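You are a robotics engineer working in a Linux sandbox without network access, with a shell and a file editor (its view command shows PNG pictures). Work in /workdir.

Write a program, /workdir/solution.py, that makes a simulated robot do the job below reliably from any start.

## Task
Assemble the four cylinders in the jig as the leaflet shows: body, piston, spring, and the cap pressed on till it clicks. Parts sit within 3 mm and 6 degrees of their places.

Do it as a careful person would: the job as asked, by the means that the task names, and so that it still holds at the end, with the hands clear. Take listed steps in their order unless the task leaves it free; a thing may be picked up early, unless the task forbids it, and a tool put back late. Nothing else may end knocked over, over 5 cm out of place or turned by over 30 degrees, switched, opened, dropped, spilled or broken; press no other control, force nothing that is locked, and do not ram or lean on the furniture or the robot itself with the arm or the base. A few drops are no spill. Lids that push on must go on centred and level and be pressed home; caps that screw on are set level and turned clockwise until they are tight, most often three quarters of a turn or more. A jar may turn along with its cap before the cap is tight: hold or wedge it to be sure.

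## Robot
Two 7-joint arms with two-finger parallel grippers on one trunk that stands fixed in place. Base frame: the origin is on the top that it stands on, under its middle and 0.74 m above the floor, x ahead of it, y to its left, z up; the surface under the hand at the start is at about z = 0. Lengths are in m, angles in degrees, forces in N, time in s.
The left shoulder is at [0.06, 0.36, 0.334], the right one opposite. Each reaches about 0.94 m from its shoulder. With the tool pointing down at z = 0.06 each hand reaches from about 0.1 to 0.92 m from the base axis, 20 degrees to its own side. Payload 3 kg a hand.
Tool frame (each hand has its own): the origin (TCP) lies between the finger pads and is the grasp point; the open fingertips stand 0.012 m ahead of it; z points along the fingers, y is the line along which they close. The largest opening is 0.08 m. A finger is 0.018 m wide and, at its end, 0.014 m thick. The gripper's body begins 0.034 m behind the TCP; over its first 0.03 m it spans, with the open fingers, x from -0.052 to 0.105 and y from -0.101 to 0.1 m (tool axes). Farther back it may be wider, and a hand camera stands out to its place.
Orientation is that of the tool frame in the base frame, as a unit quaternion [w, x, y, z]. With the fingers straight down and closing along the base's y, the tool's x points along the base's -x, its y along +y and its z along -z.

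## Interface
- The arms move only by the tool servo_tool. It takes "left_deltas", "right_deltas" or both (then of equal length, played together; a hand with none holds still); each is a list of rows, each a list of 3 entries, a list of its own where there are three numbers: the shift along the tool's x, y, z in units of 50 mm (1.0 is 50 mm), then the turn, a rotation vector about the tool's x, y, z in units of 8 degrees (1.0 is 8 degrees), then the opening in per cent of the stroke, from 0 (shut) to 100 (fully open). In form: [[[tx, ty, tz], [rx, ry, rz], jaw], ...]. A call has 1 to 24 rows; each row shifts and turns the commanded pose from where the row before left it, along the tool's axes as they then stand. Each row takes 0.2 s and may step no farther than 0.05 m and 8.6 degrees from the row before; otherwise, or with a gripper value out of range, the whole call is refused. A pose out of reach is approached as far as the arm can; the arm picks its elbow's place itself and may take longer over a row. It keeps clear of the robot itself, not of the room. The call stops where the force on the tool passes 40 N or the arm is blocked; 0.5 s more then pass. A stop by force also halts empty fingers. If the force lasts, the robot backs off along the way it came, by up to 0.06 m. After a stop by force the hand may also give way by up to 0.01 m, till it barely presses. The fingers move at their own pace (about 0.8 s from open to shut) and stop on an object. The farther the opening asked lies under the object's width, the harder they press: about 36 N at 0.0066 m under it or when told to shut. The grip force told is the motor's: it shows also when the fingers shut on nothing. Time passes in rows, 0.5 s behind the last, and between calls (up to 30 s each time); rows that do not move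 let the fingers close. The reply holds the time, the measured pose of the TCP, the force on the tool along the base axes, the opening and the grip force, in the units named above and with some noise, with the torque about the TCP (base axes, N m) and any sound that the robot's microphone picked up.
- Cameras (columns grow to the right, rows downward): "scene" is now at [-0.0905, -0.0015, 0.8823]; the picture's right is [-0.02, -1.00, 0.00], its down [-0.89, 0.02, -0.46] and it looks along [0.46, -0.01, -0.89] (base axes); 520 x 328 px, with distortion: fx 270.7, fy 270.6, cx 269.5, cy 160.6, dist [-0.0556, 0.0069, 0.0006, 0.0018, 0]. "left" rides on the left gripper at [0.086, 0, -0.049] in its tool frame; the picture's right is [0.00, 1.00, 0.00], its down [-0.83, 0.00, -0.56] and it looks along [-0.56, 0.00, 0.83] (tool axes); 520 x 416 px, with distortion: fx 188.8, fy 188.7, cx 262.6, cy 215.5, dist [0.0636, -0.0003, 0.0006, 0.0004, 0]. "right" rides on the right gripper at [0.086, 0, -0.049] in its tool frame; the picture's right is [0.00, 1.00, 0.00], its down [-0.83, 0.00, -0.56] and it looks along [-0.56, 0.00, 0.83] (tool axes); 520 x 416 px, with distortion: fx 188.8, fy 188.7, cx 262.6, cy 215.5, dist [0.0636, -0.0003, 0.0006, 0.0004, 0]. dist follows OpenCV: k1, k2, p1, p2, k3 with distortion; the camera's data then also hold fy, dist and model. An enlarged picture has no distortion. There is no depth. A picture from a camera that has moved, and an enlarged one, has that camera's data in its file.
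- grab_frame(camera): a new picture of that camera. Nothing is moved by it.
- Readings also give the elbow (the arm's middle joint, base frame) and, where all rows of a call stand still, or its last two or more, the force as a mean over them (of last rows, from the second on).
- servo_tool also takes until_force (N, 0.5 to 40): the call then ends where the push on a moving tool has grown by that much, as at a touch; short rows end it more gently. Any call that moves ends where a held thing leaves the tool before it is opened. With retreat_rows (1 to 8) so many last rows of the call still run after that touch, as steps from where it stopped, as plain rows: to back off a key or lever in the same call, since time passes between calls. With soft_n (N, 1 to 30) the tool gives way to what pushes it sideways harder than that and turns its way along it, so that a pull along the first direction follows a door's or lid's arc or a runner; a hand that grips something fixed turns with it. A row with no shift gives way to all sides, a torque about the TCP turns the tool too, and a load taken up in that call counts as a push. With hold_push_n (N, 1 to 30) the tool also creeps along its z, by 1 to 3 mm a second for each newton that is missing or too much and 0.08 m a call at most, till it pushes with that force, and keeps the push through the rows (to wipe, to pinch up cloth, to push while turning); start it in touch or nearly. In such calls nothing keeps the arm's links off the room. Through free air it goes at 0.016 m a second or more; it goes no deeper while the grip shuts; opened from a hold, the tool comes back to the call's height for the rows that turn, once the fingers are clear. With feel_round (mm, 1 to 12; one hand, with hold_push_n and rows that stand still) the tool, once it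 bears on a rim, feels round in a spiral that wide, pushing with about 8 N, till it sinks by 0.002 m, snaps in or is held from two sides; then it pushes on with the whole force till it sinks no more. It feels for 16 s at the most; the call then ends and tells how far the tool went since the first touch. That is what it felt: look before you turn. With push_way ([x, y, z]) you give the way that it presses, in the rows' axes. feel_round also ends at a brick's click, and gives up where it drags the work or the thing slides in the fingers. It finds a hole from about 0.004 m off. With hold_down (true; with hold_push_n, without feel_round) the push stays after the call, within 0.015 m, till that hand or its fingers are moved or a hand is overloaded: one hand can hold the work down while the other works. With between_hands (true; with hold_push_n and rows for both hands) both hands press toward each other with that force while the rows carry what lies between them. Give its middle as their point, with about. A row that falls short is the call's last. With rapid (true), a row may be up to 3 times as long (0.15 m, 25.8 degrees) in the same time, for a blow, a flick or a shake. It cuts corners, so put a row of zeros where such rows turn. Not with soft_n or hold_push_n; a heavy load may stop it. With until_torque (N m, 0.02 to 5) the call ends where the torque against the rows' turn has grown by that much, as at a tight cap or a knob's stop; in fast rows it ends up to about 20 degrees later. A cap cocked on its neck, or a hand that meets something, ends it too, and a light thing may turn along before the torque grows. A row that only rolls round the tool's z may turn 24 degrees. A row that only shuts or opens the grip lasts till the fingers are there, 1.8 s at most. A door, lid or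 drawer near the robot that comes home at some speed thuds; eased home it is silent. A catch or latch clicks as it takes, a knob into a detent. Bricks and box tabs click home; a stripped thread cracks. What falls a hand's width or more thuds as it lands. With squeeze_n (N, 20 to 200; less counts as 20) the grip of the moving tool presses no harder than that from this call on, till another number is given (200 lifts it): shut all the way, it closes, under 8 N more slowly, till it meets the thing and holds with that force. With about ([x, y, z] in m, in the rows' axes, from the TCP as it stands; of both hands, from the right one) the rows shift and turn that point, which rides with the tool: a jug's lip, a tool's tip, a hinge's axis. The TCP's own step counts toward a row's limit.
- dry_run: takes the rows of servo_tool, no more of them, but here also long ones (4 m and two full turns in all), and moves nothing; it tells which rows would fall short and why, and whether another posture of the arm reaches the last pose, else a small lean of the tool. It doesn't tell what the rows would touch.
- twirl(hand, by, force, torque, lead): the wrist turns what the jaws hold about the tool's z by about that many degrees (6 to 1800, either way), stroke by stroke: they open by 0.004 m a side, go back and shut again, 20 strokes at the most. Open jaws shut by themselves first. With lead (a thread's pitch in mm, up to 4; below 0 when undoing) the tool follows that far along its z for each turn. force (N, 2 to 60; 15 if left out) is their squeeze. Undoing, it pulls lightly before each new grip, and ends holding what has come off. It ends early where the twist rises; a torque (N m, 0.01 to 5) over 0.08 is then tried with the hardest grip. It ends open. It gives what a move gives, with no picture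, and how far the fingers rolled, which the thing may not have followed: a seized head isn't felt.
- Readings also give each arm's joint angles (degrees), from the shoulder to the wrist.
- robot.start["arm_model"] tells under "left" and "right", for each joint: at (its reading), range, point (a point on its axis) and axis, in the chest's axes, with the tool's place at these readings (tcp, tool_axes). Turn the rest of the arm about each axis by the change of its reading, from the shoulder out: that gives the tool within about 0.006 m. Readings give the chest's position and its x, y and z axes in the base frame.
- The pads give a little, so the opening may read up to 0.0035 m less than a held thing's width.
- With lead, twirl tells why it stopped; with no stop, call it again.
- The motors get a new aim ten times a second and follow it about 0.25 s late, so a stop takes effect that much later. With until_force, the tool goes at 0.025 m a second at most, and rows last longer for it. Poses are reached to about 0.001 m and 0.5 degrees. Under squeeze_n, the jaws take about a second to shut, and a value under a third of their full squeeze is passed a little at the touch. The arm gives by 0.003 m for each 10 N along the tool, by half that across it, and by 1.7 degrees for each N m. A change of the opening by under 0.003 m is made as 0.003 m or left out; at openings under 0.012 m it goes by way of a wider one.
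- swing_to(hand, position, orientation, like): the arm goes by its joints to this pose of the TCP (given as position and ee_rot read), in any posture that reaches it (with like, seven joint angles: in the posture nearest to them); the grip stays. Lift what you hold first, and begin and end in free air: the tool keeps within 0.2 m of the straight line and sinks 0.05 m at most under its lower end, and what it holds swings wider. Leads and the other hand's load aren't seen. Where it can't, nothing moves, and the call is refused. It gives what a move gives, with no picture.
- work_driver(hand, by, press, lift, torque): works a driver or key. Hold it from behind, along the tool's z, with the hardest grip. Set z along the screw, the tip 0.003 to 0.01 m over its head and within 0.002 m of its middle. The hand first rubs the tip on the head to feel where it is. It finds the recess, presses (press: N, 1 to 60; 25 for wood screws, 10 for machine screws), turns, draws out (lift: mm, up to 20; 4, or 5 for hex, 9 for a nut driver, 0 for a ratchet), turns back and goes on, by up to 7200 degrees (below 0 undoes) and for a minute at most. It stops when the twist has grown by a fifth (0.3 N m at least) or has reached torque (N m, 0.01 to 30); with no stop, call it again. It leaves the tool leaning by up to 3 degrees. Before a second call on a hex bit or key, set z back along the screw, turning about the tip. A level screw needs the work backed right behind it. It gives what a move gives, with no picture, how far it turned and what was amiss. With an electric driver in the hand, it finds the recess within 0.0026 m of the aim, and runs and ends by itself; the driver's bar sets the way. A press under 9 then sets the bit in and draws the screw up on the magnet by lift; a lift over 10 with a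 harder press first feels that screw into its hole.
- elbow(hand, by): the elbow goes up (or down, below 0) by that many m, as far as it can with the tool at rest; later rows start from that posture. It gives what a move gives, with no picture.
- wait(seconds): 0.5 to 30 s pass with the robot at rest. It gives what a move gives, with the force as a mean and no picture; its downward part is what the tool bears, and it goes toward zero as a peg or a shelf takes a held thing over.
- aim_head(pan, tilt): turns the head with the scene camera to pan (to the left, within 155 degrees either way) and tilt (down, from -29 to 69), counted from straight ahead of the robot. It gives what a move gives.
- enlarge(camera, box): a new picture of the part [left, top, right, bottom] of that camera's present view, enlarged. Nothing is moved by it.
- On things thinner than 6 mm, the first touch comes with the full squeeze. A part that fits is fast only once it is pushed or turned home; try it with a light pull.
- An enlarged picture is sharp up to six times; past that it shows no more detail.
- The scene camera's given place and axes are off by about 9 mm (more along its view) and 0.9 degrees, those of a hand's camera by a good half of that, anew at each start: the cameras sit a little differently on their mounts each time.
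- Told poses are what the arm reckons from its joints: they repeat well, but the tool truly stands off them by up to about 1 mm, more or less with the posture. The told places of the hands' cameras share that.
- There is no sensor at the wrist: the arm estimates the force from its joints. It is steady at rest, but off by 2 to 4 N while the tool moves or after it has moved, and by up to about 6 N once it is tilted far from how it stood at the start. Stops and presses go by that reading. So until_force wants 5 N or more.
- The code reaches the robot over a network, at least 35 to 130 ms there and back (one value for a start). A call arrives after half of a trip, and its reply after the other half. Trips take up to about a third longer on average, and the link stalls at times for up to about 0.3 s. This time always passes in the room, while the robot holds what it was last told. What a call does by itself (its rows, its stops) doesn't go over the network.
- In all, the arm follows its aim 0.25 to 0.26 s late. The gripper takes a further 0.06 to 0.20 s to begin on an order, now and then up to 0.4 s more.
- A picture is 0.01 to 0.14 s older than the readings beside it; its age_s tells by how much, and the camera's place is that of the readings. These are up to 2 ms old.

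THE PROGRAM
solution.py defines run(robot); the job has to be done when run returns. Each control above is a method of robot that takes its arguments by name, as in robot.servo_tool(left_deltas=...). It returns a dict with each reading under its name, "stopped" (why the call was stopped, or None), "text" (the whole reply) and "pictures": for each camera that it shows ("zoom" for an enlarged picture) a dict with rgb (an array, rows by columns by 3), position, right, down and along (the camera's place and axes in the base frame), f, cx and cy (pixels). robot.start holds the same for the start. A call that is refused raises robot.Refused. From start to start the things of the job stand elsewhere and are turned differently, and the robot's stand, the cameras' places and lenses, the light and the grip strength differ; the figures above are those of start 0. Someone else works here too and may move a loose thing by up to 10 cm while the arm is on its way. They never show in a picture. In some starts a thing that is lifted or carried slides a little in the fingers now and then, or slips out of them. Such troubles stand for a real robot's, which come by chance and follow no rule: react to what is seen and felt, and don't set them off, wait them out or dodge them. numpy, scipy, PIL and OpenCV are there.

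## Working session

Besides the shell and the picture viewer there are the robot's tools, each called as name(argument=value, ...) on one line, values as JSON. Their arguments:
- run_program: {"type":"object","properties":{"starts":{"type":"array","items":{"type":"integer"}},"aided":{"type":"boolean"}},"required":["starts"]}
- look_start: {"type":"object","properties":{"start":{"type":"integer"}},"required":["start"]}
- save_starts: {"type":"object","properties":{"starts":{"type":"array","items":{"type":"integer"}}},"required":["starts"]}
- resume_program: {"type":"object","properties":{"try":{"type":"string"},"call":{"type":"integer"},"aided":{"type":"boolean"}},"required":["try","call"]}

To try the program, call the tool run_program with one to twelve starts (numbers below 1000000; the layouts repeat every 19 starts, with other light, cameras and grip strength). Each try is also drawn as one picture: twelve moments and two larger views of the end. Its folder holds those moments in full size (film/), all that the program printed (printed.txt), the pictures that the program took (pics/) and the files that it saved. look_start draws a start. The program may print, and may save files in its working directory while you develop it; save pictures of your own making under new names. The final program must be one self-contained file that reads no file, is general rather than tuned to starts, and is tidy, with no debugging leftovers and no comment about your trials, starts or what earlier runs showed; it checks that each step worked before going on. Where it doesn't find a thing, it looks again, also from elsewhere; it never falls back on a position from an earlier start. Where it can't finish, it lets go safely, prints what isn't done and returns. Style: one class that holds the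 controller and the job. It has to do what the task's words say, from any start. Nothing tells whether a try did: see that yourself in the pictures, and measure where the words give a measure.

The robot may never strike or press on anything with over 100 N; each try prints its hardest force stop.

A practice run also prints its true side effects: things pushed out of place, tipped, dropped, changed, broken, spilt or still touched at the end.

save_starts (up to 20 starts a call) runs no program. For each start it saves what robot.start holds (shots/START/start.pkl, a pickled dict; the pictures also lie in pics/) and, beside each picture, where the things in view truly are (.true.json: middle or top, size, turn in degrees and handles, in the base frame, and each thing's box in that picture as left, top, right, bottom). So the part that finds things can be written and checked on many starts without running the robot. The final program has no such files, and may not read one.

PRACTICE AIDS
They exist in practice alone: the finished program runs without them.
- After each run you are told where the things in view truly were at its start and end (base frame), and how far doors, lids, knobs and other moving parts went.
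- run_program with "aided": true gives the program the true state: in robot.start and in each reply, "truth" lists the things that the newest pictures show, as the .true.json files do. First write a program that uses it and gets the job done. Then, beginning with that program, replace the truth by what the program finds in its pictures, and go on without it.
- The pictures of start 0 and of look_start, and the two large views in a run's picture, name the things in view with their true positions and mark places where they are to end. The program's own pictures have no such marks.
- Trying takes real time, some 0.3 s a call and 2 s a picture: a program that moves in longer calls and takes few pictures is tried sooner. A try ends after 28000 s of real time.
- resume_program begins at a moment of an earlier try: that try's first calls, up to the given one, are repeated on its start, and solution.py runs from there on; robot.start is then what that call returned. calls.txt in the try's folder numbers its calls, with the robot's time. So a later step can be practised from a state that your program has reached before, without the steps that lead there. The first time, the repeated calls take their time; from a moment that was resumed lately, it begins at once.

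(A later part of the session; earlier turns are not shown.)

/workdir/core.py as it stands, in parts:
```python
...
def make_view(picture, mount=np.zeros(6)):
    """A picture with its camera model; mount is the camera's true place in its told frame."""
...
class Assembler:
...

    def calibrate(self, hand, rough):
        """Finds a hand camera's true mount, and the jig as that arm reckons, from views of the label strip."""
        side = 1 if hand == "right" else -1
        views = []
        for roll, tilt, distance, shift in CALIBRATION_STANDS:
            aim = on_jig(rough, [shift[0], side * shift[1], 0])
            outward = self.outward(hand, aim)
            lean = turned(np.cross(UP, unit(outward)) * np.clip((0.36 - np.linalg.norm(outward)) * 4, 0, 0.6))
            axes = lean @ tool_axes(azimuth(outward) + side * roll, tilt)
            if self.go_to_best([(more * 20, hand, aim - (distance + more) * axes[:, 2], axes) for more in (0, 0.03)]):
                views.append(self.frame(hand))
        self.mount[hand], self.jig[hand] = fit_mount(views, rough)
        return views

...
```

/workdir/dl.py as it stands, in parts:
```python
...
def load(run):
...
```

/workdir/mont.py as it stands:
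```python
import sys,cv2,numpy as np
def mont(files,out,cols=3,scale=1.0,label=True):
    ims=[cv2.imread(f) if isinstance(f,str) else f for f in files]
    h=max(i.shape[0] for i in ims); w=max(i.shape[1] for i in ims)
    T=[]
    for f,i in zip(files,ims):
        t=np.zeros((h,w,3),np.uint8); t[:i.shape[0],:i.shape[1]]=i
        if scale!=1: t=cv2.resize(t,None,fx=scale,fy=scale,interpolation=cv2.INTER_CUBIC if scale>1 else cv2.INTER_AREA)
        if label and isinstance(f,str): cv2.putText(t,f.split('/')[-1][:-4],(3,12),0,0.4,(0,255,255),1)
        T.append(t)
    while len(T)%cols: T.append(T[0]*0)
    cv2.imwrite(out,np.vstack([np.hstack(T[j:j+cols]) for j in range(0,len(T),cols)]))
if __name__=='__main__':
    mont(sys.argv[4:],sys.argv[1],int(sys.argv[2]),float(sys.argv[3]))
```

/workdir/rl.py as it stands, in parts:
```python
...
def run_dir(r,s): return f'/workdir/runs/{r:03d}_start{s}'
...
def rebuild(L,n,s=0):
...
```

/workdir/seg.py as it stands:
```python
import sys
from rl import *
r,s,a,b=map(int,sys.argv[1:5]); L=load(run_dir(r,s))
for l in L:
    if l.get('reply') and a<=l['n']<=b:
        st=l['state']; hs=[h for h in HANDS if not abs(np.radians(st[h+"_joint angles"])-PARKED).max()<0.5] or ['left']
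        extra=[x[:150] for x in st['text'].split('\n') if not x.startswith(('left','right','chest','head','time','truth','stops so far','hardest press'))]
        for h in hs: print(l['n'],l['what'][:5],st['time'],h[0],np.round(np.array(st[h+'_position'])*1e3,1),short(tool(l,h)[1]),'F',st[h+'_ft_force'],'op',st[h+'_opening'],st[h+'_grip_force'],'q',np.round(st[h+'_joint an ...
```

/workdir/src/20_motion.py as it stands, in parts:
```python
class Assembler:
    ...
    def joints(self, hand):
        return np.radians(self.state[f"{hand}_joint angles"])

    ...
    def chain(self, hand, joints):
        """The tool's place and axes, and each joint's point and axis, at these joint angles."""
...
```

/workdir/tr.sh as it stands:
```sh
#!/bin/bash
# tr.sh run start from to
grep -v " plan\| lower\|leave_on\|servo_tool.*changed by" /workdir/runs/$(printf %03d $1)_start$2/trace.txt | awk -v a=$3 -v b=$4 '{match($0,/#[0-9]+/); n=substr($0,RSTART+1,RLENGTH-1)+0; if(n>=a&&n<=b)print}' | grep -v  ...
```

View /workdir/runs/025_start34/film.png

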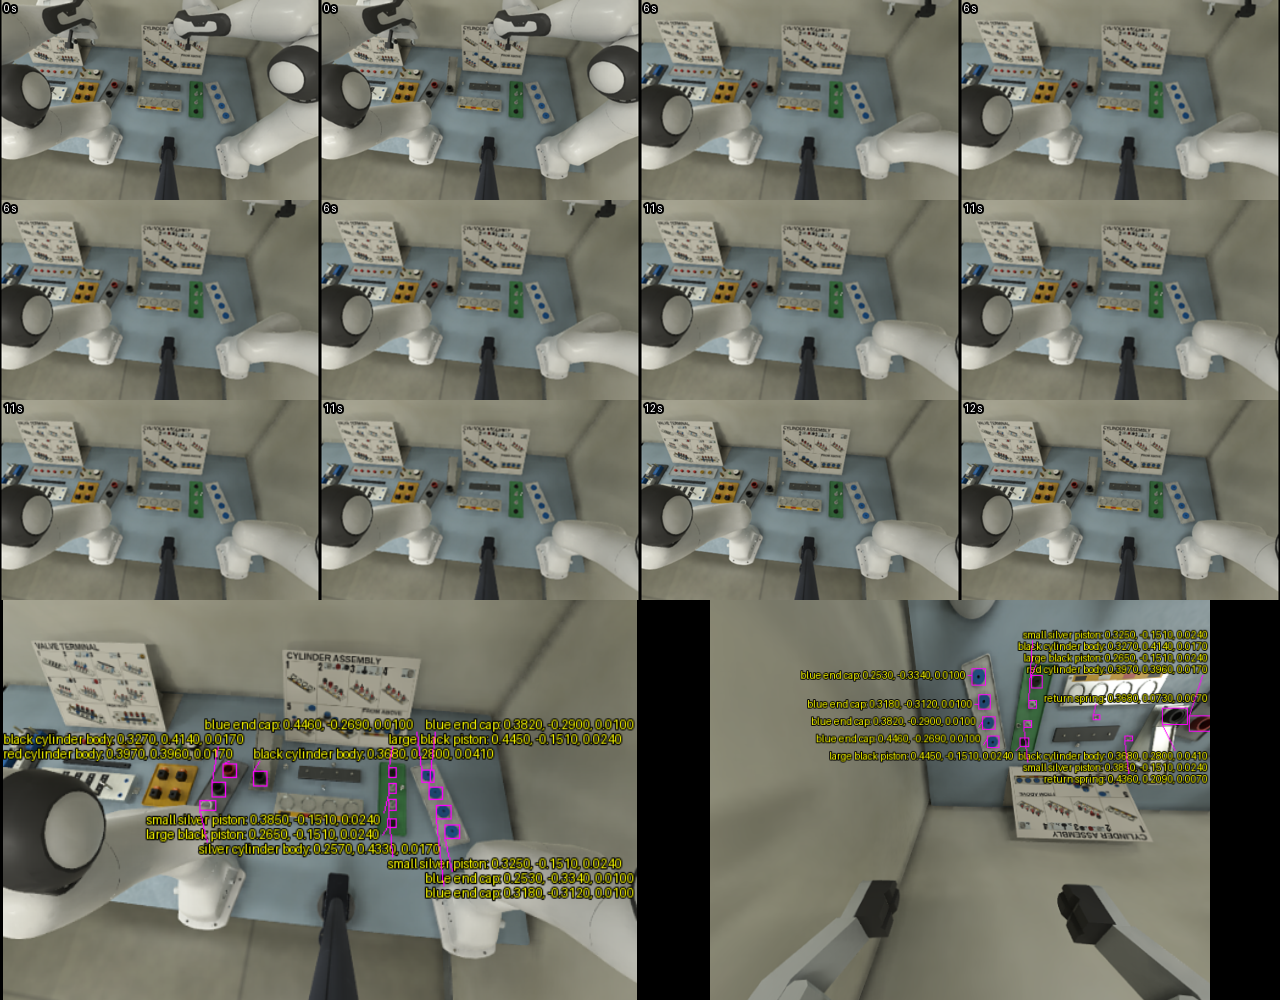

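```bash
cd /workdir; ./tr.sh 25 20 300 336 260; python3 seg.py 25 20 312 337 | cut -c1-250; python3 - <<'E'
from rl import *
L=load(run_dir(25,34)); a=rebuild(L,2,34)
pts,spins=a.chain('right',a.joints('right'))[2:]; print(pts[3],spins[3],a.state['right_elbow'])
E
```

```text
    #310-314 t=464 measure[left, [<spring [143.8, -227.3, 7.0] ax[-0.47, 0.88, 0.0]>], 0.0180, -76.9989] -> [<spring [141.0, -226.9, 7.0] ax[-0.5, 0.87, 0.0]>] | off truth [1.5, 0.2, 0.0] tilt 90
    #314-322 t=482 grip[<spring [141.0, -226.9, 7.0] ax[-0.5, 0.87, 0.0]>, left, [136.7, -217.9, 16.4], R(yaw 105 tilt 42)] -> None held <spring [1.8, -1.9, 14.0] ax[-0.72, 0.27, -0.64]> holds True
  #324 swing_to REFUSED it found no way there; nothing moved
        #322-324 t=487 withdraw[left] -> None
  #326 swing_to REFUSED it found no way there; nothing moved
  #328 swing_to REFUSED it found no way there; nothing moved
        #326-328 t=490 withdraw[left] -> None
  #330 swing_to REFUSED it found no way there; nothing moved
      #322-330 t=491 travel[left, [180.0, 0.0, 36.1], R(yaw 120 tilt -22)] -> False
    #322-330 t=491 come_over[left, [180.0, 0.0, 16.1], R(yaw 120 tilt -22)] -> False
  #332 swing_to REFUSED it found no way there; nothing moved
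  #334 swing_to REFUSED it found no way there; nothing moved
  #336 swing_to REFUSED it found no way there; nothing moved
        #334-336 t=495 withdraw[left] -> None
        #336-338 t=496 withdraw[left] -> None
      #330-338 t=496 travel[left, [180.0, 0.0, 36.1], R(yaw 120 tilt -22)] -> False
    #330-338 t=496 come_over[left, [180.0, 0.0, 16.1], R(yaw 120 tilt -22)] -> False
312 swing 462.5 l [ 213.1 -190.7  150.2] R(yaw 23 tilt 8) F [0.4, -0.3, 0.2] op 0.0252 0.2 q [ 72  19   1 123  12  38  86]
313 servo 463.9 l [ 212.9 -190.3  106. ] R(yaw 23 tilt 8) F [0.0, -0.6, 0.1] op 0.0252 0.0 q [ 72  24   2 123  13  33  85]
315 servo 466.1 l [ 212.6 -190.2  106.1] R(yaw 23 tilt 8) F [-0.4, 0.5, 0.1] op 0.0282 0.1 q [ 71  24   2 123  14  33  84]
316 servo 467.4 l [ 233.1 -167.1  150.5] R(yaw 23 tilt 8) F [-0.9, -1.7, 0.3] op 0.0282 0.0 q [ 69  16   1 126  13  38  83]
317 swing 472.1 l [ 172.4 -125.4  150.2] R(yaw 105 tilt 42) F [-0.2, -2.3, 0.6] op 0.0282 0.1 q [  33   13   40  137 -157   10  -31]
318 servo 473.8 l [ 133.7 -206.7   49.2] R(yaw 105 tilt 42) F [1.0, -1.9, 1.6] op 0.0282 0.1 q [  47   37   32  123 -146   23  -46]
319 servo 475.2 l [ 133.6 -205.5   29.8] R(yaw 105 tilt 42) F [1.5, -2.1, 0.8] op 0.0282 0.0 q [  47   40   31  122 -148   24  -45]
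320 servo 478.8 l [ 137.1 -216.9   16.2] R(yaw 105 tilt 42) F [0.0, -1.0, 2.6] op 0.0282 0.0 q [  47   43   31  119 -149   24  -46]
321 servo 480.7 l [ 136.9 -217.3   16.7] R(yaw 105 tilt 42) F [0.5, -1.7, 1.1] op 0.0125 25.5 q [  48   43   31  119 -149   24  -46]
322 servo 482.3 l [ 132.8 -201.    48.9] R(yaw 105 tilt 42) F [1.3, -3.1, 0.0] op 0.0125 25.4 q [  46   37   32  124 -147   23  -45]
323 servo 487.1 l [217.  -13.8 360.8] R(yaw 105 tilt 42) F [-0.1, -1.6, 0.0] op 0.0125 25.3 q [ -65   66  126  163  -76   40 -139]
325 servo 488.4 l [217.1 -14.1 360.9] R(yaw 105 tilt 42) F [-0.1, -1.6, -0.3] op 0.0125 25.2 q [ -65   66  126  163  -76   40 -139]
327 servo 489.5 l [218.1 -14.2 400.5] R(yaw 105 tilt 42) F [-0.5, -1.3, 0.2] op 0.0125 24.9 q [ -63   68  131  159  -69   46 -142]
329 servo 490.8 l [218.  -14.2 400.7] R(yaw 105 tilt 42) F [-0.5, -1.2, 0.4] op 0.0125 25.2 q [ -63   68  131  159  -69   46 -142]
331 servo 492.5 l [218.  -14.3 401.7] R(yaw 105 tilt 42) F [-0.3, -1.8, 0.4] op 0.0125 25.5 q [ -63   68  131  159  -69   46 -142]
333 servo 493.8 l [218.  -14.3 401.7] R(yaw 105 tilt 42) F [-0.4, -1.9, 0.5] op 0.0125 24.7 q [ -63   68  131  159  -69   46 -142]
335 servo 494.9 l [218.2 -14.2 442.8] R(yaw 105 tilt 42) F [-0.2, -2.0, -0.3] op 0.0125 25.0 q [ -61   70  136  155  -64   51 -145]
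337 servo 496.3 l [218.1 -14.6 481.7] R(yaw 105 tilt 42) F [0.3, -1.7, 0.6] op 0.0125 25.6 q [ -60   69  140  151  -59   55 -147]
[-0.0232 -0.4337  0.641 ] [-0.3834  0.9162  0.1162] [-0.023, -0.434, 0.6411]
```

```bash
cd /workdir; cut -c1-200 runs/025_start29/trace.txt | head -20; cat > t68.py <<'E'
from rl import *
from mont import mont
r,s=map(int,sys.argv[1:3]); L=load(run_dir(r,s))
P=[l for l in L if 'pic' in l and l['tag']=='calibrate' and l['cam']==sys.argv[3]]
ims=[]
for l in P:
    im=bgr(make_view(l['pic'])); cv2.putText(im,f"{l['n']} age {l['pic'].get('age_s')}",(3,14),0,0.5,(0,255,255),1); ims.append(im)
mont(ims,'v/a.png',3,0.85)
E
python3 t68.py 25 29 right
```

```text
  #4-20 t=28 cpu0.5 calibrate -> 6
      #68-70 t=70 cpu0.0 withdraw[right] -> None
      #74-76 t=82 cpu0.0 withdraw[right] -> None
Stopped: the views of the label strip do not agree.
Not done: no cylinder is assembled.
```

View /workdir/v/a.png

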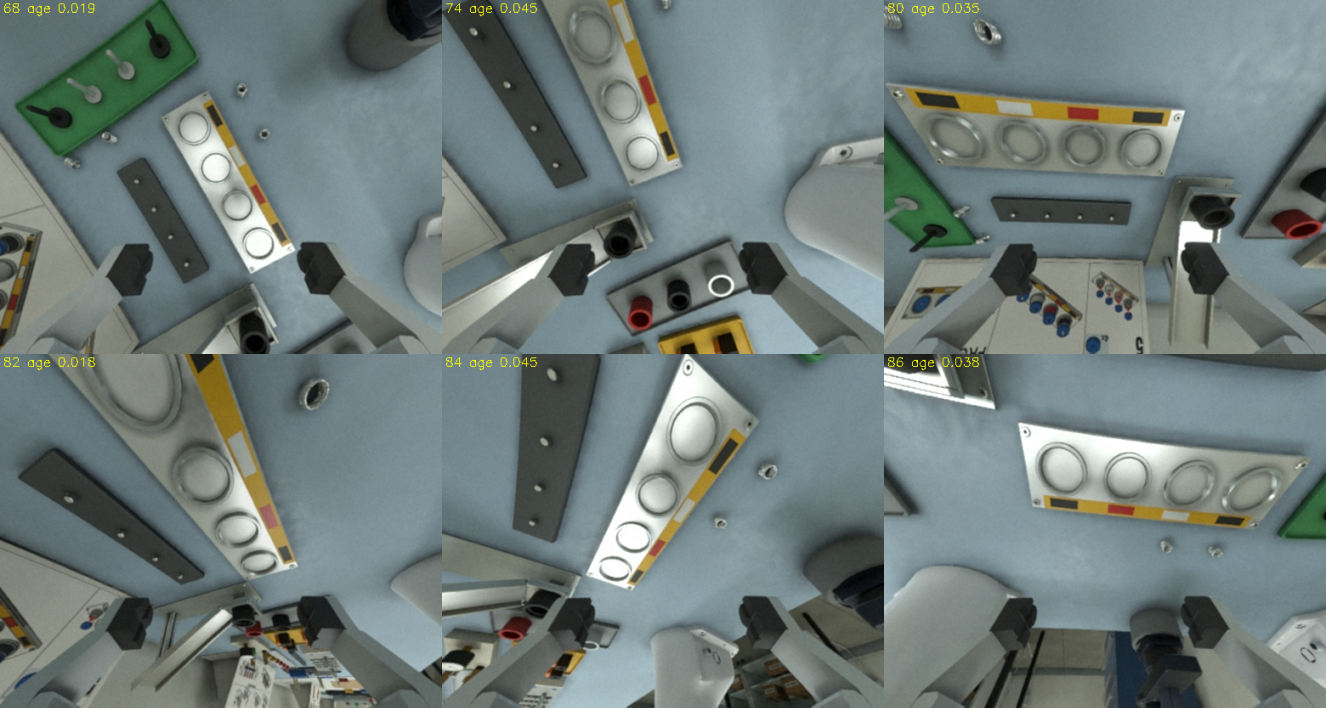

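```bash
cd /workdir && wc -l src/*.py && cat src/00_head.py src/10_geom.py
```

```text
  101 src/00_head.py
  197 src/10_geom.py
  102 src/12_map.py
  172 src/14_shapes.py
   33 src/15_fit.py
  173 src/16_find.py
   63 src/17_grasp.py
  178 src/20_motion.py
  141 src/30_travel.py
   58 src/40_calib.py
   98 src/50_search.py
  246 src/60_handle.py
   57 src/70_job.py
 1619 total
"""Assembles four pneumatic cylinders in their jig: bodies, pistons, springs, caps."""
import functools
import heapq
import itertools
import re
from types import SimpleNamespace

import cv2
import numpy as np
from scipy import ndimage
from scipy.optimize import least_squares, minimize
from scipy.spatial.transform import Rotation

HANDS = ("left", "right")
UP = np.array([0.0, 0.0, 1.0])
STROKE = 0.08
CAMERA_ON_TOOL = np.array([0.086, 0.0, -0.049])
CAMERA_AXES = Rotation.from_euler("YZ", [-34.21, 90], degrees=True).as_matrix()

# Directions in colour space; the cameras draw brightness more sharply than hue.
YELLOW = np.array([0.0, 1.0, -1.0])
GREY = np.array([0.3, 0.59, 0.11], np.float32)
EDGE_COLOURS = np.array([GREY, [0.15, -0.15, 0], [-0.075, -0.075, 0.15]]).T

# The jig, in the frame of its label strip: x toward the seats, y along their row.
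STRIP_HEIGHT = 0.014
SEAT_PITCH = 0.068
SEAT_BEHIND_STRIP = 0.0365
STRIP_SIZE = (0.016, 0.250)
LABEL_SIZE = (0.011, 0.032)
PLATE_MIDDLE, PLATE_SIZE, PLATE_HEIGHT = (0.032, 0, 0), (0.083, 0.281), 0.019

# Sections of the round things as (radius, height) in mm, counterclockwise.
BODY_OUTSIDE = [(0, 0), (20, 0.3), (20, 24.4), (19.4, 25), (15.7, 25), (14.85, 24.2)]
ROD = [(4, 4.6), (4, 36), (2.75, 39), (0, 39)]
SECTIONS = {
    "narrow body": BODY_OUTSIDE + [(14.85, 22), (12.7, 22), (11.85, 20.5), (11.85, 3), (0, 3)],
    "wide body": BODY_OUTSIDE + [(14.85, 3), (0, 3)],
    "small piston": [(0, 0), (11.5, 0.3), (11.5, 4.6)] + ROD,
    "large piston": [(0, 0), (14.5, 0.3), (14.5, 4.6)] + ROD,
    "spring": [(5.5, 0), (7, 0), (7, 14), (5.5, 14)],
    "coil": [(5.4, 0), (7, 0)],
    "cap": [(4.5, 0), (14.6, 0), (14.6, 3.1), (19.3, 3.1), (19.9, 3.7), (19.9, 11.3), (19.3, 12), (4.5, 12)],
    "seat": [(25.5, 0), (25.5, 5), (22.8, 5), (20.7, 3), (20.7, 0)]}

# The parts: section, colour, a spot on the face that shows it (radius, height), the height of the grip,
# the width there, and the tilts at which it can lie.
PARTS = {
    "black body": ("narrow body", "black", (0.0175, 0.025), 0.022, 0.040, (90, 180)),
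    "red body": ("wide body", "red", (0.0175, 0.025), 0.022, 0.040, (90, 180)),
    "silver body": ("wide body", "silver", (0.0175, 0.025), 0.022, 0.040, (90, 180)),
    "cap": ("cap", "blue", (0.012, 0.012), 0.0105, 0.040, (180,)),
    "silver piston": ("small piston", "silver", (0.008, 0.0046), 0.032, 0.008, (103,)),
    "black piston": ("large piston", "black", (0.010, 0.0046), 0.032, 0.008, (108,)),
    "spring": ("spring", "silver", (0.0062, 0.0135), 0.007, 0.014, (90,))}
COIL_PITCH, COIL_SLANT = 0.00235, 4

# The score from which on a sighting counts: in a search, and at a close look.
SEARCH_SCORE, CLOSE_SCORE = 0.45, 0.32

# Body, piston, spring and cap: the height of the part's foot where it can first touch and where it is let go,
# and the score from which on it counts as seen in its place.
STEPS = [(0.019, 0.014, 0.45), (0.039, 0.017, 0.4), (0.056, 0.040, 0.55), (0.056, 0.037, 0.45)]
SPRING_AT_REST = 0.0216

# The tilts at which the hand can work just over the bench.
TILT_RANGE = (-22, 46)

# Room (degrees) that each joint should keep from the ends of its range.
JOINT_ROOM = np.radians([20, 15, 20, 20, 18, 15, 25])
JOINT_LEAST_ROOM = np.radians([8, 8, 8, 3, 6, 6, 8])
EASY_REACH = 0.68
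PARKED = np.radians([0, -32, 0, 95, 0, 117, 0])

# The strain of a posture up to which a part is fitted, and what it counts to set a part down for a new grasp instead.
MOST_STRAIN, REGRASP_COST = 3.0, 6.0

# The fingers' opening beyond a part's width, their opening for pressing a cap, and the lean at which a part still goes in.
JAW_ROOM, PRESS_OPENING, MOST_LEAN = 0.013, 0.014, 10

# The last stretch of the way to a grasp, which runs along the fingers.
APPROACH = 0.018

# Tries for each step, and the shift and height of the stands for each new search of the whole station.
TRIES_PER_STEP = 12
SEARCH_STANDS = [(0.04, 0.3), (-0.04, 0.27), (0.08, 0.33)]

# Views of the label strip for calibrating a hand camera: roll, tilt, distance and shift of the aim.
CALIBRATION_STANDS = [(0, 30, 0.2, (0, -0.08)), (0, 20, 0.17, (0, 0.09)), (-60, 0, 0.14, (0.04, 0.05)),
                      (0, -10, 0.11, (0.04, 0)), (60, 0, 0.14, (0.02, -0.04)), (120, 0, 0.14, (0, 0.04))]

# The map of heights: its corner, its cells' size and number.
MAP_CORNER, MAP_CELL, MAP_SHAPE = np.array([-0.4, -1.1]), 0.0025, (600, 880)
FOOT_RADIUS = 0.113
STATION_HALF_WIDTH, WALL_BEHIND_STRIP = 0.6, 0.485
TRAY_FLOOR, TRAY_RIM, CHUTE_FLOOR = 0.004, 0.011, 0.028
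HOLDER_HEIGHT, STOCK_HEIGHT, TALLEST = 0.018, 0.056, 0.27

# The hand as boxes (low and high corner) in the tool frame: body, side block, camera, wrist.
HAND_BOXES = [((-0.022, -0.102, -0.12), (0.022, 0.102, -0.034)), ((-0.053, -0.016, -0.085), (-0.02, 0.016, -0.043)),
              ((0.07, -0.013, -0.082), (0.106, 0.013, -0.047)), ((-0.045, -0.045, -0.22), (0.045, 0.045, -0.105))]


def unit(vector):
    return vector / np.maximum(np.linalg.norm(vector, axis=-1, keepdims=True), 1e-12)


def turned(rotvec):
    return cv2.Rodrigues(np.asarray(rotvec, float))[0]


def turn_between(first, second):
    """The rotation vector, in the first's axes, that leads to the second orientation."""
    return Rotation.from_matrix(first.T @ second).as_rotvec()


def wrapped(angle):
    return (angle + np.pi) % (2 * np.pi) - np.pi


def heading(degrees):
    return np.array([np.cos(np.radians(degrees)), np.sin(np.radians(degrees)), 0.0])


def azimuth(vector):
    return np.degrees(np.arctan2(vector[1], vector[0]))


def tool_axes(yaw, tilt=0.0):
    """Fingers down with the camera looking toward yaw; a tilt above 0 raises the camera's side."""
    return turned(UP * np.radians(yaw)) @ np.diag([-1.0, 1.0, -1.0]) @ turned([0, np.radians(tilt), 0])


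def make_view(picture, mount=np.zeros(6)):
    """A picture with its camera model; mount is the camera's true place in its told frame."""
    u, _, vt = np.linalg.svd(np.array([picture["right"], picture["down"], picture["along"]], float).T)
    view = SimpleNamespace(
        rgb=np.asarray(picture["rgb"], np.uint8), told_axes=u @ vt,
        told_place=np.array(picture["position"], float),
        focal=np.array([picture["f"], picture.get("fy", picture["f"])], float),
        centre=np.array([picture["cx"], picture["cy"]], float),
        dist=np.array(picture.get("dist", np.zeros(5)), float), fields={}, screens=[])
    return remount(view, mount)


def smoothed(view, blur=0.7):
    return cv2.GaussianBlur(np.float32(view.rgb), (0, 0), blur)


def remount(view, mount):
    view.axes = view.told_axes @ turned(mount[3:])
    view.place = view.told_place + view.told_axes @ mount[:3]
    return view


def project(view, points):
    local = (np.asarray(points) - view.place) @ view.axes
    depth = np.maximum(local[..., 2], 1e-4)
    x, y = np.clip(local[..., 0] / depth, -2.2, 2.2), np.clip(local[..., 1] / depth, -2.2, 2.2)
    k1, k2, p1, p2, k3 = view.dist
    r2 = x * x + y * y
    gain = 1 + r2 * (k1 + r2 * (k2 + r2 * k3))
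    lens = [x * gain + 2 * p1 * x * y + p2 * (r2 + 2 * x * x), y * gain + p1 * (r2 + 2 * y * y) + 2 * p2 * x * y]
    return np.stack(lens, -1) * view.focal + view.centre


def in_picture(view, pixels, border=2):
    height, width = view.rgb.shape[:2]
    return np.all((pixels >= border) & (pixels <= np.array([width, height]) - 1 - border), -1)


def sample(image, pixels):
    image, pixels = np.asarray(image, np.float32), np.asarray(pixels, np.float32)
    return cv2.remap(image, pixels[..., 0], pixels[..., 1], cv2.INTER_LINEAR, borderMode=cv2.BORDER_REPLICATE)


def level_grid(low, high, z, step):
    x, y = np.meshgrid(np.arange(low[0], high[0], step), np.arange(low[1], high[1], step), indexing="ij")
    return np.stack([x, y, np.full_like(x, z)], -1)


def seek_edges(view, points, tangents, reach, colour=None):
    """The strongest step across each model edge, in any colour or toward the given one: pixel, normal, strength."""
    pixels = project(view, points)
    along = unit(project(view, points + 1e-4 * tangents) - pixels)
    normals = np.stack([-along[:, 1], along[:, 0]], 1)
    offsets = np.arange(-reach - 1.5, reach + 1.6, 0.5)
    profile = sample(smoothed(view), pixels[:, None] + offsets[None, :, None] * normals[:, None])
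    step = profile[:, 2:] - profile[:, :-2]
    step = np.linalg.norm(step @ EDGE_COLOURS, axis=2) if colour is None else np.maximum(step @ colour, 0)
    before, here, after, offsets = step[:, :-2], step[:, 1:-1], step[:, 2:], offsets[2:-2]
    peaks = np.where((here >= before) & (here > after), here, 0)
    best = np.argmax(peaks * np.exp(-0.5 * (offsets / reach) ** 2), 1)
    a, b, c, strength = (values[np.arange(len(points)), best] for values in (before, here, after, peaks))
    shift = offsets[best] + 0.25 * np.clip((a - c) / np.minimum(a - 2 * b + c, -1e-6), -1, 1)
    return pixels + shift[:, None] * normals, normals, strength * in_picture(view, pixels, 4)


def edge_misses(view, points, found):
    pixels, normals, strength = found
    return np.sum((project(view, points) - pixels) * normals, 1)[strength > 0]


def label_middles():
    return np.array([[0.0, (1.5 - k) * SEAT_PITCH, 0.0] for k in range(4)])


def strip_edges():
    """Points and tangents along the outlines of the strip and its labels, with yellow on the same side of all."""
    points, tangents = [], []
    for middle, size, count, way in [(np.zeros(3), STRIP_SIZE, 30, -1)] + [(m, LABEL_SIZE, 10, 1) for m in label_middles()]:
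        for side in (-1, 1):
            points += [middle + [side * size[0] / 2, t * size[1], 0] for t in np.linspace(-0.4, 0.4, count)]
            points += [middle + [t * size[0], side * size[1] / 2, 0] for t in np.linspace(-0.3, 0.3, 8)]
            tangents += [[0.0, side * way, 0.0]] * count + [[-side * way, 0.0, 0.0]] * 8
    return np.array(points), np.array(tangents)


def on_jig(jig, points):
    """Jig-frame points in the base frame; jig is the strip's x, y, z and turn."""
    return np.asarray(points) @ turned(UP * jig[3]).T + jig[:3]


def match_strip(view, low, high, turns, step):
    """The best pose of the yellow strip between two corners of the bench, and its score."""
    grid = level_grid(np.array(low) - 0.14, np.array(high) + 0.14, STRIP_HEIGHT, step)
    pixels = project(view, grid)
    red, green, blue = np.moveaxis(sample(smoothed(view), pixels) + 8, -1, 0)
    yellow = (np.clip((np.minimum(red, 1.3 * green) - blue) / red, 0, 1) * in_picture(view, pixels)).astype(np.float32)
    half = int(0.14 / step)
    around = np.stack(np.meshgrid(*[np.arange(-half, half + 1) * step] * 2, indexing="ij"), -1)
    best = (-1.0, None)
    for turn in turns:
        across, along = np.moveaxis(around @ turned(UP * turn)[:2, :2], -1, 0)
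        strip = (abs(across) < STRIP_SIZE[0] / 2) & (abs(along) < STRIP_SIZE[1] / 2)
        labels = (abs(across) < LABEL_SIZE[0] / 2) & (abs(along % SEAT_PITCH - SEAT_PITCH / 2) < LABEL_SIZE[1] / 2)
        plain = strip & ~labels
        rest = (abs(across) < STRIP_SIZE[0]) & (abs(along) < STRIP_SIZE[1] / 2 + 0.008) & ~plain
        scores = cv2.matchTemplate(yellow, np.float32(plain / plain.sum() - rest / rest.sum()), cv2.TM_CCORR)
        row, column = np.unravel_index(np.argmax(scores), scores.shape)
        if scores[row, column] > best[0]:
            best = (scores[row, column], np.append(grid[row + half, column + half], turn))
    return best


def between(start, end, step, turn_step):
    """Evenly spaced poses after start, up to end, at most step (m) and turn_step (degrees) apart."""
    shift, turn = end[0] - start[0], turn_between(start[1], end[1])
    count = int(np.ceil(max(np.linalg.norm(shift) / step, np.degrees(np.linalg.norm(turn)) / turn_step, 1)))
    return [(start[0] + shift * k / count, start[1] @ turned(turn * k / count)) for k in range(1, count + 1)]


def box_skin(low, high, step):
    """Points on the faces of a box."""
    counts = np.ceil((np.array(high) - low) / step).astype(int) + 1
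    cells = np.indices(counts).reshape(3, -1).T
    cells = cells[((cells == 0) | (cells == counts - 1)).any(1)]
    return low + cells / (counts - 1) * (np.array(high) - low)


@functools.lru_cache(32)
def finger_skin(opening, widest=0.0):
    """Points on both fingers in the tool frame, or on the room that they take on their way in from a wider opening."""
    inner, outer = opening / 2, max(opening, widest) / 2
    finger = np.vstack([box_skin((-0.009, inner, -0.008), (0.009, outer + 0.014, 0.012), 0.004),
                        box_skin((-0.011, inner + 0.006, -0.034), (0.011, outer + 0.024, -0.016), 0.006)])
    return np.vstack([finger, finger * [1, -1, 1]])


def map_cells(points):
    cells = np.clip(np.rint((points[..., :2] - MAP_CORNER) / MAP_CELL).astype(int), 0, np.array(MAP_SHAPE) - 1)
    return cells[..., 0], cells[..., 1]


def map_places():
    return np.dstack([MAP_CORNER + np.moveaxis(np.indices(MAP_SHAPE), 0, -1) * MAP_CELL, np.zeros(MAP_SHAPE)])


def with_slopes(heights):
    """Heights with a steep skirt around them, so that room beside a thing counts as room above it."""
    rings = heights.astype(np.float32)
    sloped = rings.copy()
    for k in range(1, 7):
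        shape = cv2.MORPH_CROSS if k % 2 else cv2.MORPH_RECT
        rings = cv2.dilate(rings, cv2.getStructuringElement(shape, (3, 3)))
        sloped = np.maximum(sloped, np.minimum(rings - 2 * k * MAP_CELL, rings * (1 - (k / 7) ** 2)))
    return sloped


def box_around(view, points):
    """The part of a picture that shows these points, no smaller than is sharp when enlarged."""
    size = np.array(view.rgb.shape[1::-1])
    pixels = project(view, points).reshape(-1, 2)
    low, high = np.clip(pixels.min(0), 0, size), np.clip(pixels.max(0), 0, size)
    span = np.maximum(high - low, 0.6 * (high - low).max())
    span = np.minimum(np.maximum(span, size / 6), size)
    low = np.clip((low + high - span) / 2, 0, size - span)
    return np.r_[low, low + span]
```

```bash
cd /workdir && cat src/20_motion.py src/30_travel.py
```

```text
class Assembler:
    """Holds the controller for both arms and the job."""

    def __init__(self, robot):
        self.robot = robot
        self.state = robot.start
        self.jaw = {hand: 100.0 for hand in HANDS}
        self.mount = {camera: np.zeros(6) for camera in HANDS + ("scene",)}
        self.jig = {}
        self.held = dict.fromkeys(HANDS)
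        self.bumps = {hand: [] for hand in HANDS}
        self.hand_skin = np.vstack([box_skin(low, high, 0.008) for low, high in HAND_BOXES])
        self.link_skin = 0.07 * unit(box_skin(-np.ones(3), np.ones(3), 0.4))
        self.bench = self.heights = np.full(MAP_SHAPE, 0.18, np.float32)
        self.parts, self.doubted, self.failed_grasps = [], [], []
        self.last_seen, self.search_stands = None, list(SEARCH_STANDS)
        self.seats, self.wanted, self.stacks = [], [], []
        self.clicked, self.pressed = set(), set()
        self.seat_cost = functools.cache(self.seat_cost)
        self.lens = {camera: make_view(robot.start["pictures"][camera]) for camera in self.mount}
        self.arm = {}
        for hand in HANDS:
            model, chest = robot.start["arm_model"][hand], np.array(robot.start["chest position"])
            self.arm[hand] = SimpleNamespace(
                at=np.radians(model["at"]), range=np.radians(model["range"]), axes=unit(np.array(model["axis"])),
                points=np.array(model["point"]) + chest, tcp=np.array(model["tcp"]) + chest,
                tool=Rotation.from_matrix(np.array(model["tool_axes"]).T).as_matrix())

    # ---------------------------------------------------------------- kinematics

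    def pose(self, hand):
        w, x, y, z = self.state[f"{hand}_ee_rot"]
        return np.array(self.state[f"{hand}_position"], float), Rotation.from_quat([x, y, z, w]).as_matrix()

    def joints(self, hand):
        return np.radians(self.state[f"{hand}_joint angles"])

    def shoulder(self, hand):
        return self.arm[hand].points[0]

    def outward(self, hand, point):
        """The level vector from a hand's shoulder to a point."""
        return (np.asarray(point) - self.shoulder(hand)) * [1, 1, 0]

    def chain(self, hand, joints):
        """The tool's place and axes, and each joint's point and axis, at these joint angles."""
        arm = self.arm[hand]
        turn, shift, points, axes = np.eye(3), np.zeros(3), [], []
        for point, axis, angle in zip(arm.points, arm.axes, joints - arm.at):
            points.append(turn @ point + shift)
            axes.append(turn @ axis)
            step = turned(axes[-1] * angle)
            turn, shift = step @ turn, step @ (shift - points[-1]) + points[-1]
        return turn @ arm.tcp + shift, turn @ arm.tool, np.array(points), np.array(axes)

    def overrun(self, hand, joints, room):
        low, high = self.arm[hand].range.T
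        return joints - np.clip(joints, low + room, high - room)

    def solve(self, hand, place, axes, joints):
        """The joint angles nearest to the given ones for a tool pose, or None."""
        for _ in range(20):
            tcp, tool, points, spins = self.chain(hand, joints)
            error = np.r_[place - tcp, 0.3 * tool @ turn_between(tool, axes)]
            if np.linalg.norm(error) < 5e-4:
                return joints
            slope = np.vstack([np.cross(spins, tcp - points).T, 0.3 * spins.T])
            joints = joints + np.linalg.solve(slope.T @ slope + 2e-5 * np.eye(7), slope.T @ error)
        return None

    def strain(self, hand, joints):
        """How awkward postures are: near joint ends, with the elbow swung out or the wrist flipped."""
        over = self.overrun(hand, joints, JOINT_ROOM) / JOINT_ROOM
        strain = 4 * np.sum(over ** 2, -1) + 1.5 * joints[..., 2] ** 2 + 0.2 * joints[..., 4] ** 2
        return np.where(self.overrun(hand, joints, JOINT_LEAST_ROOM).any(-1), np.inf, strain)

    def postures(self, hand, place, axes):
        """The easiest posture of each kind for a tool pose, as (strain, joints), from a scan of the last joint."""
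        tcp, _, points, spins = self.chain(hand, np.zeros(7))
        upper, fore, wrist_to_tcp = points[3] - points[0], points[4] - points[3], tcp - points[4]
        signs = np.round(spins.sum(1))
        q7 = np.tile(np.arange(*self.arm[hand].range[6], 0.03), 2) * signs[6]
        sixth = Rotation.from_matrix(axes) * Rotation.from_euler("z", -q7[:, None])
        back = sixth.inv().apply(points[0] - place + sixth.apply(wrist_to_tcp))
        bend = (np.sum(back ** 2, 1) - upper @ upper - fore @ fore) / (2 * np.linalg.norm(upper) * np.linalg.norm(fore))
        q4 = np.arctan2(upper[0], upper[2]) - np.arctan2(fore[0], fore[2]) + np.arccos(np.clip(bend, -1, 1))
        fourth_back = -Rotation.from_euler("y", -q4[:, None]).apply(upper) - fore
        sine = -back[:, 1] / fourth_back[:, 0]
        q5 = np.arcsin(np.clip(sine, -1, 1))
        q5 = np.where(np.arange(len(q5)) < len(q5) // 2, q5, wrapped(np.pi - q5))
        q6 = wrapped(np.arctan2(fourth_back[:, 0] * np.cos(q5), fourth_back[:, 2]) - np.arctan2(back[:, 0], back[:, 2]))
        third = (sixth * Rotation.from_euler("YZY", -np.c_[q6, q5, q4])).as_matrix()
        q3 = np.arctan(-third[:, 2, 1] / (third[:, 2, 0] + 1e-12))
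        second = third @ Rotation.from_euler("z", -q3[:, None]).as_matrix()
        q1, q2 = np.arctan2(-second[:, 0, 1], second[:, 1, 1]), np.arctan2(-second[:, 2, 0], second[:, 2, 2])
        joints = np.c_[q1, q2, q3, q4, q5, q6, q7] * signs
        strain = np.where((abs(bend) < 0.97) & (abs(sine) < 1), self.strain(hand, joints), np.inf)
        kinds = np.digitize(joints[:, 4], np.radians([-70, 70]))
        best = [np.argmin(np.where(kinds == kind, strain, np.inf)) for kind in np.unique(kinds[np.isfinite(strain)])]
        return [(float(strain[k]), joints[k]) for k in sorted(best, key=lambda k: strain[k])]

    def follow(self, hand, joints, poses, room=0.7 * JOINT_LEAST_ROOM):
        """The postures along straight tool moves through these poses, or None where a joint runs out."""
        start, path = self.chain(hand, joints)[:2], [joints]
        allowed = abs(self.overrun(hand, joints, room))
        for end in poses:
            for place, axes in between(start, end, 0.04, 15):
                joints = self.solve(hand, place, axes, joints)
                if joints is None or (abs(self.overrun(hand, joints, room)) > allowed).any():
                    return None
                path.append(joints)
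            start = end
        return path

    def easiest(self, options, like=None):
        """Poses, given as (cost, hand, place, axes), each with a posture, in the order of cost and strain together."""
        order = itertools.count()
        queue = sorted((cost, next(order), hand, place, axes, None) for cost, hand, place, axes in options)
        while queue:
            cost, _, hand, place, axes, joints = heapq.heappop(queue)
            if joints is not None:
                yield hand, place, axes, joints
                continue
            for strain, joints in self.postures(hand, place, axes):
                change = abs(joints - (self.joints(hand) if like is None else like))
                total = cost + strain + 0.1 * change.max() + 0.3 * change[4]
                heapq.heappush(queue, (total, next(order), hand, place, axes, joints))

    # ---------------------------------------------------------------- motion

    def trail(self, hand, poses, step):
        """The tool's pose and all the steps from there through these poses."""
        trail = [self.pose(hand)]
        for end in poses:
            trail += between(trail[-1], end, step, 8)
        return trail

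    def rows(self, hand, poses, step):
        return [[((place - last) @ last_axes / 0.05).tolist(), (np.degrees(turn_between(last_axes, axes)) / 8).tolist(), self.jaw[hand]]
                for (last, last_axes), (place, axes) in itertools.pairwise(self.trail(hand, poses, step))]

    def take_reply(self, hand, reply):
        """Keeps a move's readings, with any click or loss that it tells of; tells whether the move ran to its end."""
        self.state = reply
        if re.search("heard.*(snap|click)", reply["text"]):
            self.clicked |= {k for k, seat in enumerate(self.seats) if len(self.stacks[k]) >= 3
                             and np.linalg.norm((seat.place - self.pose(hand)[0])[:2]) < 0.02}
        if "left the tool" in str(reply["stopped"]):
            self.last_seen = self.pose(hand)[0]
        return not reply["stopped"] and not re.search("out of reach|leant", reply["text"])

    def servo(self, hand, rows, **options):
        """Plays rows; tells whether they all ran."""
        return all(self.take_reply(hand, self.robot.servo_tool(**{f"{hand}_deltas": rows[first:first + 24]}, **options))
                   for first in range(0, len(rows), 24))

    def glide(self, hand, place, axes=None, step=0.03, **options):
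        axes = self.pose(hand)[1] if axes is None else axes
        return self.servo(hand, self.rows(hand, [(np.asarray(place, float), axes)], step), **options)

    def swing(self, hand, place, axes, joints):
        x, y, z, w = Rotation.from_matrix(axes).as_quat()
        try:
            reply = self.robot.swing_to(hand=hand, position=[float(v) for v in place],
                                        orientation=[w, x, y, z], like=np.degrees(joints).tolist())
        except self.robot.Refused:
            self.state = dict(self.state, stopped=None)
            return False
        return self.take_reply(hand, reply)

    def stay(self, hand, **options):
        return self.servo(hand, [[[0, 0, 0], [0, 0, 0], self.jaw[hand]]] * 3, **options)

    def set_jaw(self, hand, opening, **options):
        self.jaw[hand] = float(np.clip(opening / STROKE, 0, 1) * 100)
        self.stay(hand, **options)

    # ---------------------------------------------------------------- travel

    def tool_room(self, place, axes, skin):
        """How far points of the tool stay over the things on the bench and off the arms' feet."""
        points = place + skin @ axes.T
        room = np.min(points[:, 2] - self.heights[map_cells(points)])
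        low = points[points[:, 2] < 0.45, :2]
        for hand in HANDS:
            room = min(room, 2 * (np.linalg.norm(low - self.shoulder(hand)[:2], axis=1).min(initial=1) - FOOT_RADIUS))
        return room

    def arm_room(self, hand, joints):
        """How far the elbow, forearm and wrist stay off the bench, the walls and the other arm's foot."""
        points, spins = self.chain(hand, joints)[2:]
        elbow, wrist = points[3], points[4]
        middles = np.array([elbow - 0.05 * spins[3], elbow + 0.05 * spins[3], (elbow + wrist) / 2,
                            wrist - 0.08 * spins[5], wrist, wrist + 0.08 * spins[5], points[6]])
        skin = (middles[:, None] + self.link_skin).reshape(-1, 3)
        foot = self.shoulder(HANDS[1 - HANDS.index(hand)])[:2]
        return min(np.min(skin[:, 2] - self.heights[map_cells(skin)]),
                   np.linalg.norm(skin[:, :2] - foot, axis=1).min() - FOOT_RADIUS)

    def is_clear(self, hand, path, margin):
        load = [skin_of(self.held[hand])[::7]] if self.held[hand] else []
        skin = np.vstack([self.hand_skin, finger_skin(self.state[f"{hand}_opening"])] + load)
        return all(self.tool_room(*self.chain(hand, joints)[:2], skin) > margin and self.arm_room(hand, joints) > 0
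                   and all(abs(joints - bump).max() > 0.15 for bump in self.bumps[hand]) for joints in path)

    def gate(self, hand, place, height, radius):
        """A place raised to a height; with a radius, also drawn in to easy reach and kept so far from the arms' feet."""
        outward = self.outward(hand, place)
        place = place - unit(outward) * max(np.linalg.norm(outward) - EASY_REACH, 0) * (radius > 0)
        outward = min((self.outward(arm, place) for arm in HANDS), key=np.linalg.norm)
        return place + UP * max(height - place[2], 0) + unit(outward) * max(radius - np.linalg.norm(outward), 0)

    def lane(self, hand, joints, height, radius, strict=True):
        """Poses that lead from a posture up and out to its gate, and the posture there; None if there is no way."""
        place, axes = self.chain(hand, joints)[:2]
        for radius, knee in itertools.product(np.unique(np.maximum(radius, (0, 0.28, 0.32, 0.37, 0.42))), (0.045, 0.02, 0.0)):
            poses = [(self.gate(hand, place, min(height, place[2] + knee), 0), axes), (self.gate(hand, place, height, radius), axes)]
            path = self.follow(hand, joints, poses, 0.7 * JOINT_LEAST_ROOM * strict)
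            if path and (not strict or self.is_clear(hand, path[1:], 0.0) and self.strain(hand, path[-1]) < 4):
                return poses, path[-1]
        return None

    def route(self, hand, now, joints):
        """A clear way between two postures: poses to leave by, the posture to swing to (or None), poses to end by."""
        goal = self.chain(hand, joints)[:2]

        def suits(poses, margin):
            path = self.follow(hand, now, poses)
            fits = path and self.strain(hand, path[-1]) < self.strain(hand, joints) + 0.5
            return fits and abs(path[-1] - joints).max() < 0.6 and self.is_clear(hand, path[1:-1], margin)

        if abs(now - joints).max() < 1.3 and suits([goal], 0.008):
            return [goal], None, []
        for height, radius in ((0.11, 0), (0.15, 0), (0.15, 0.26), (0.22, 0.26), (0.3, 0.32), (0.36, 0.37)):
            out = self.lane(hand, now, height, radius) or self.lane(hand, now, height, radius, strict=False)
            back = self.lane(hand, joints, height, radius)
            if out is None or back is None:
                continue
            sweep = np.linspace(out[1], back[1], 2 + int(abs(back[1] - out[1]).max() / 0.12))
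            if not self.is_clear(hand, sweep[1:-1], 0.015):
                continue
            across, ending = [self.chain(hand, step)[:2] for step in sweep[1:-1]], back[0][::-1] + [goal]
            if abs(back[1] - out[1]).max() < 1.8 and suits(out[0] + across + ending, 0.0):
                return out[0] + across + ending, None, []
            if height > 0.12:
                return out[0], back[1], ending
        return None

    def travel(self, hand, place, axes, joints):
        """Takes the tool to a pose in that posture, over whatever stands between; at need by way of the parked posture."""
        bumps = len(self.bumps[hand])
        for direct in (True, True, False, True):
            route = self.route(hand, self.joints(hand), joints) if direct or self.is_parked(hand) else None
            if route is not None:
                leaving, posture, ending = route
                (ending or leaving)[-1] = (place, axes)
                if self.run_through(hand, leaving) and posture is not None and self.swing_through(hand, *ending[0], posture):
                    self.run_through(hand, ending)
            elif self.is_parked(hand) or not self.route(hand, PARKED, joints):
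                return False
            else:
                self.withdraw(hand)
            if np.linalg.norm(self.pose(hand)[0] - place) < 0.004 and abs(self.joints(hand) - joints).max() < 0.8:
                return True
            if len(self.bumps[hand]) > bumps:
                break
        return False

    def has_bumped(self, hand):
        """Whether the last move met something; that posture is shunned from then on."""
        bumped = re.search("blocked|passed its limit", str(self.state["stopped"]))
        if bumped:
            self.bumps[hand].append(self.joints(hand))
        return bool(bumped)

    def run_through(self, hand, poses):
        """Follows poses; an arm that meets something goes a little way back as it came."""
        trail = self.trail(hand, poses, 0.04)
        if self.servo(hand, self.rows(hand, poses, 0.04)):
            return True
        if self.has_bumped(hand):
            place, axes = self.pose(hand)
            nearest = np.argmin([np.linalg.norm(np.r_[place - step[0], 0.3 * turn_between(axes, step[1])]) for step in trail])
            self.servo(hand, self.rows(hand, trail[max(nearest - 3, 0):max(nearest, 1)][::-1], 0.03))
        return False

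    def swing_through(self, hand, place, axes, joints):
        """Swings to a posture; an arm that meets something swings back."""
        start = (*self.pose(hand), self.joints(hand))
        if self.swing(hand, place, axes, joints):
            return True
        if self.has_bumped(hand):
            self.swing(hand, *start)
        return False

    def withdraw(self, hand):
        """Gets out of a tight spot: up, out over everything, and from there to the parked posture."""
        place, axes = self.pose(hand)
        self.run_through(hand, [(place + UP * 0.04, axes), (self.gate(hand, place + UP * 0.04, 0.36, 0.38), axes)])
        if self.pose(hand)[0][2] > 0.2:
            self.swing_through(hand, *self.chain(hand, PARKED)[:2], PARKED)

    def go_to_best(self, options, margin=0.01, like=None):
        """Goes to the easiest of some poses that is clear."""
        clear = (choice for choice in self.easiest(options, like) if self.is_clear(choice[0], [choice[3]], margin))
        return any(self.travel(*choice) for choice in itertools.islice(clear, 5))

    def is_parked(self, hand):
        return abs(self.joints(hand) - PARKED).max() < 0.3

    def park(self, hand):
        """Raises an arm over its own foot, out of the other's way and the head camera's."""
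        if not self.is_parked(hand) and not self.travel(hand, *self.chain(hand, PARKED)[:2], PARKED):
            raise RuntimeError(f"the {hand} arm could not be raised out of the way")

    def take_turn(self, hand):
        self.park(HANDS[1 - HANDS.index(hand)])
```

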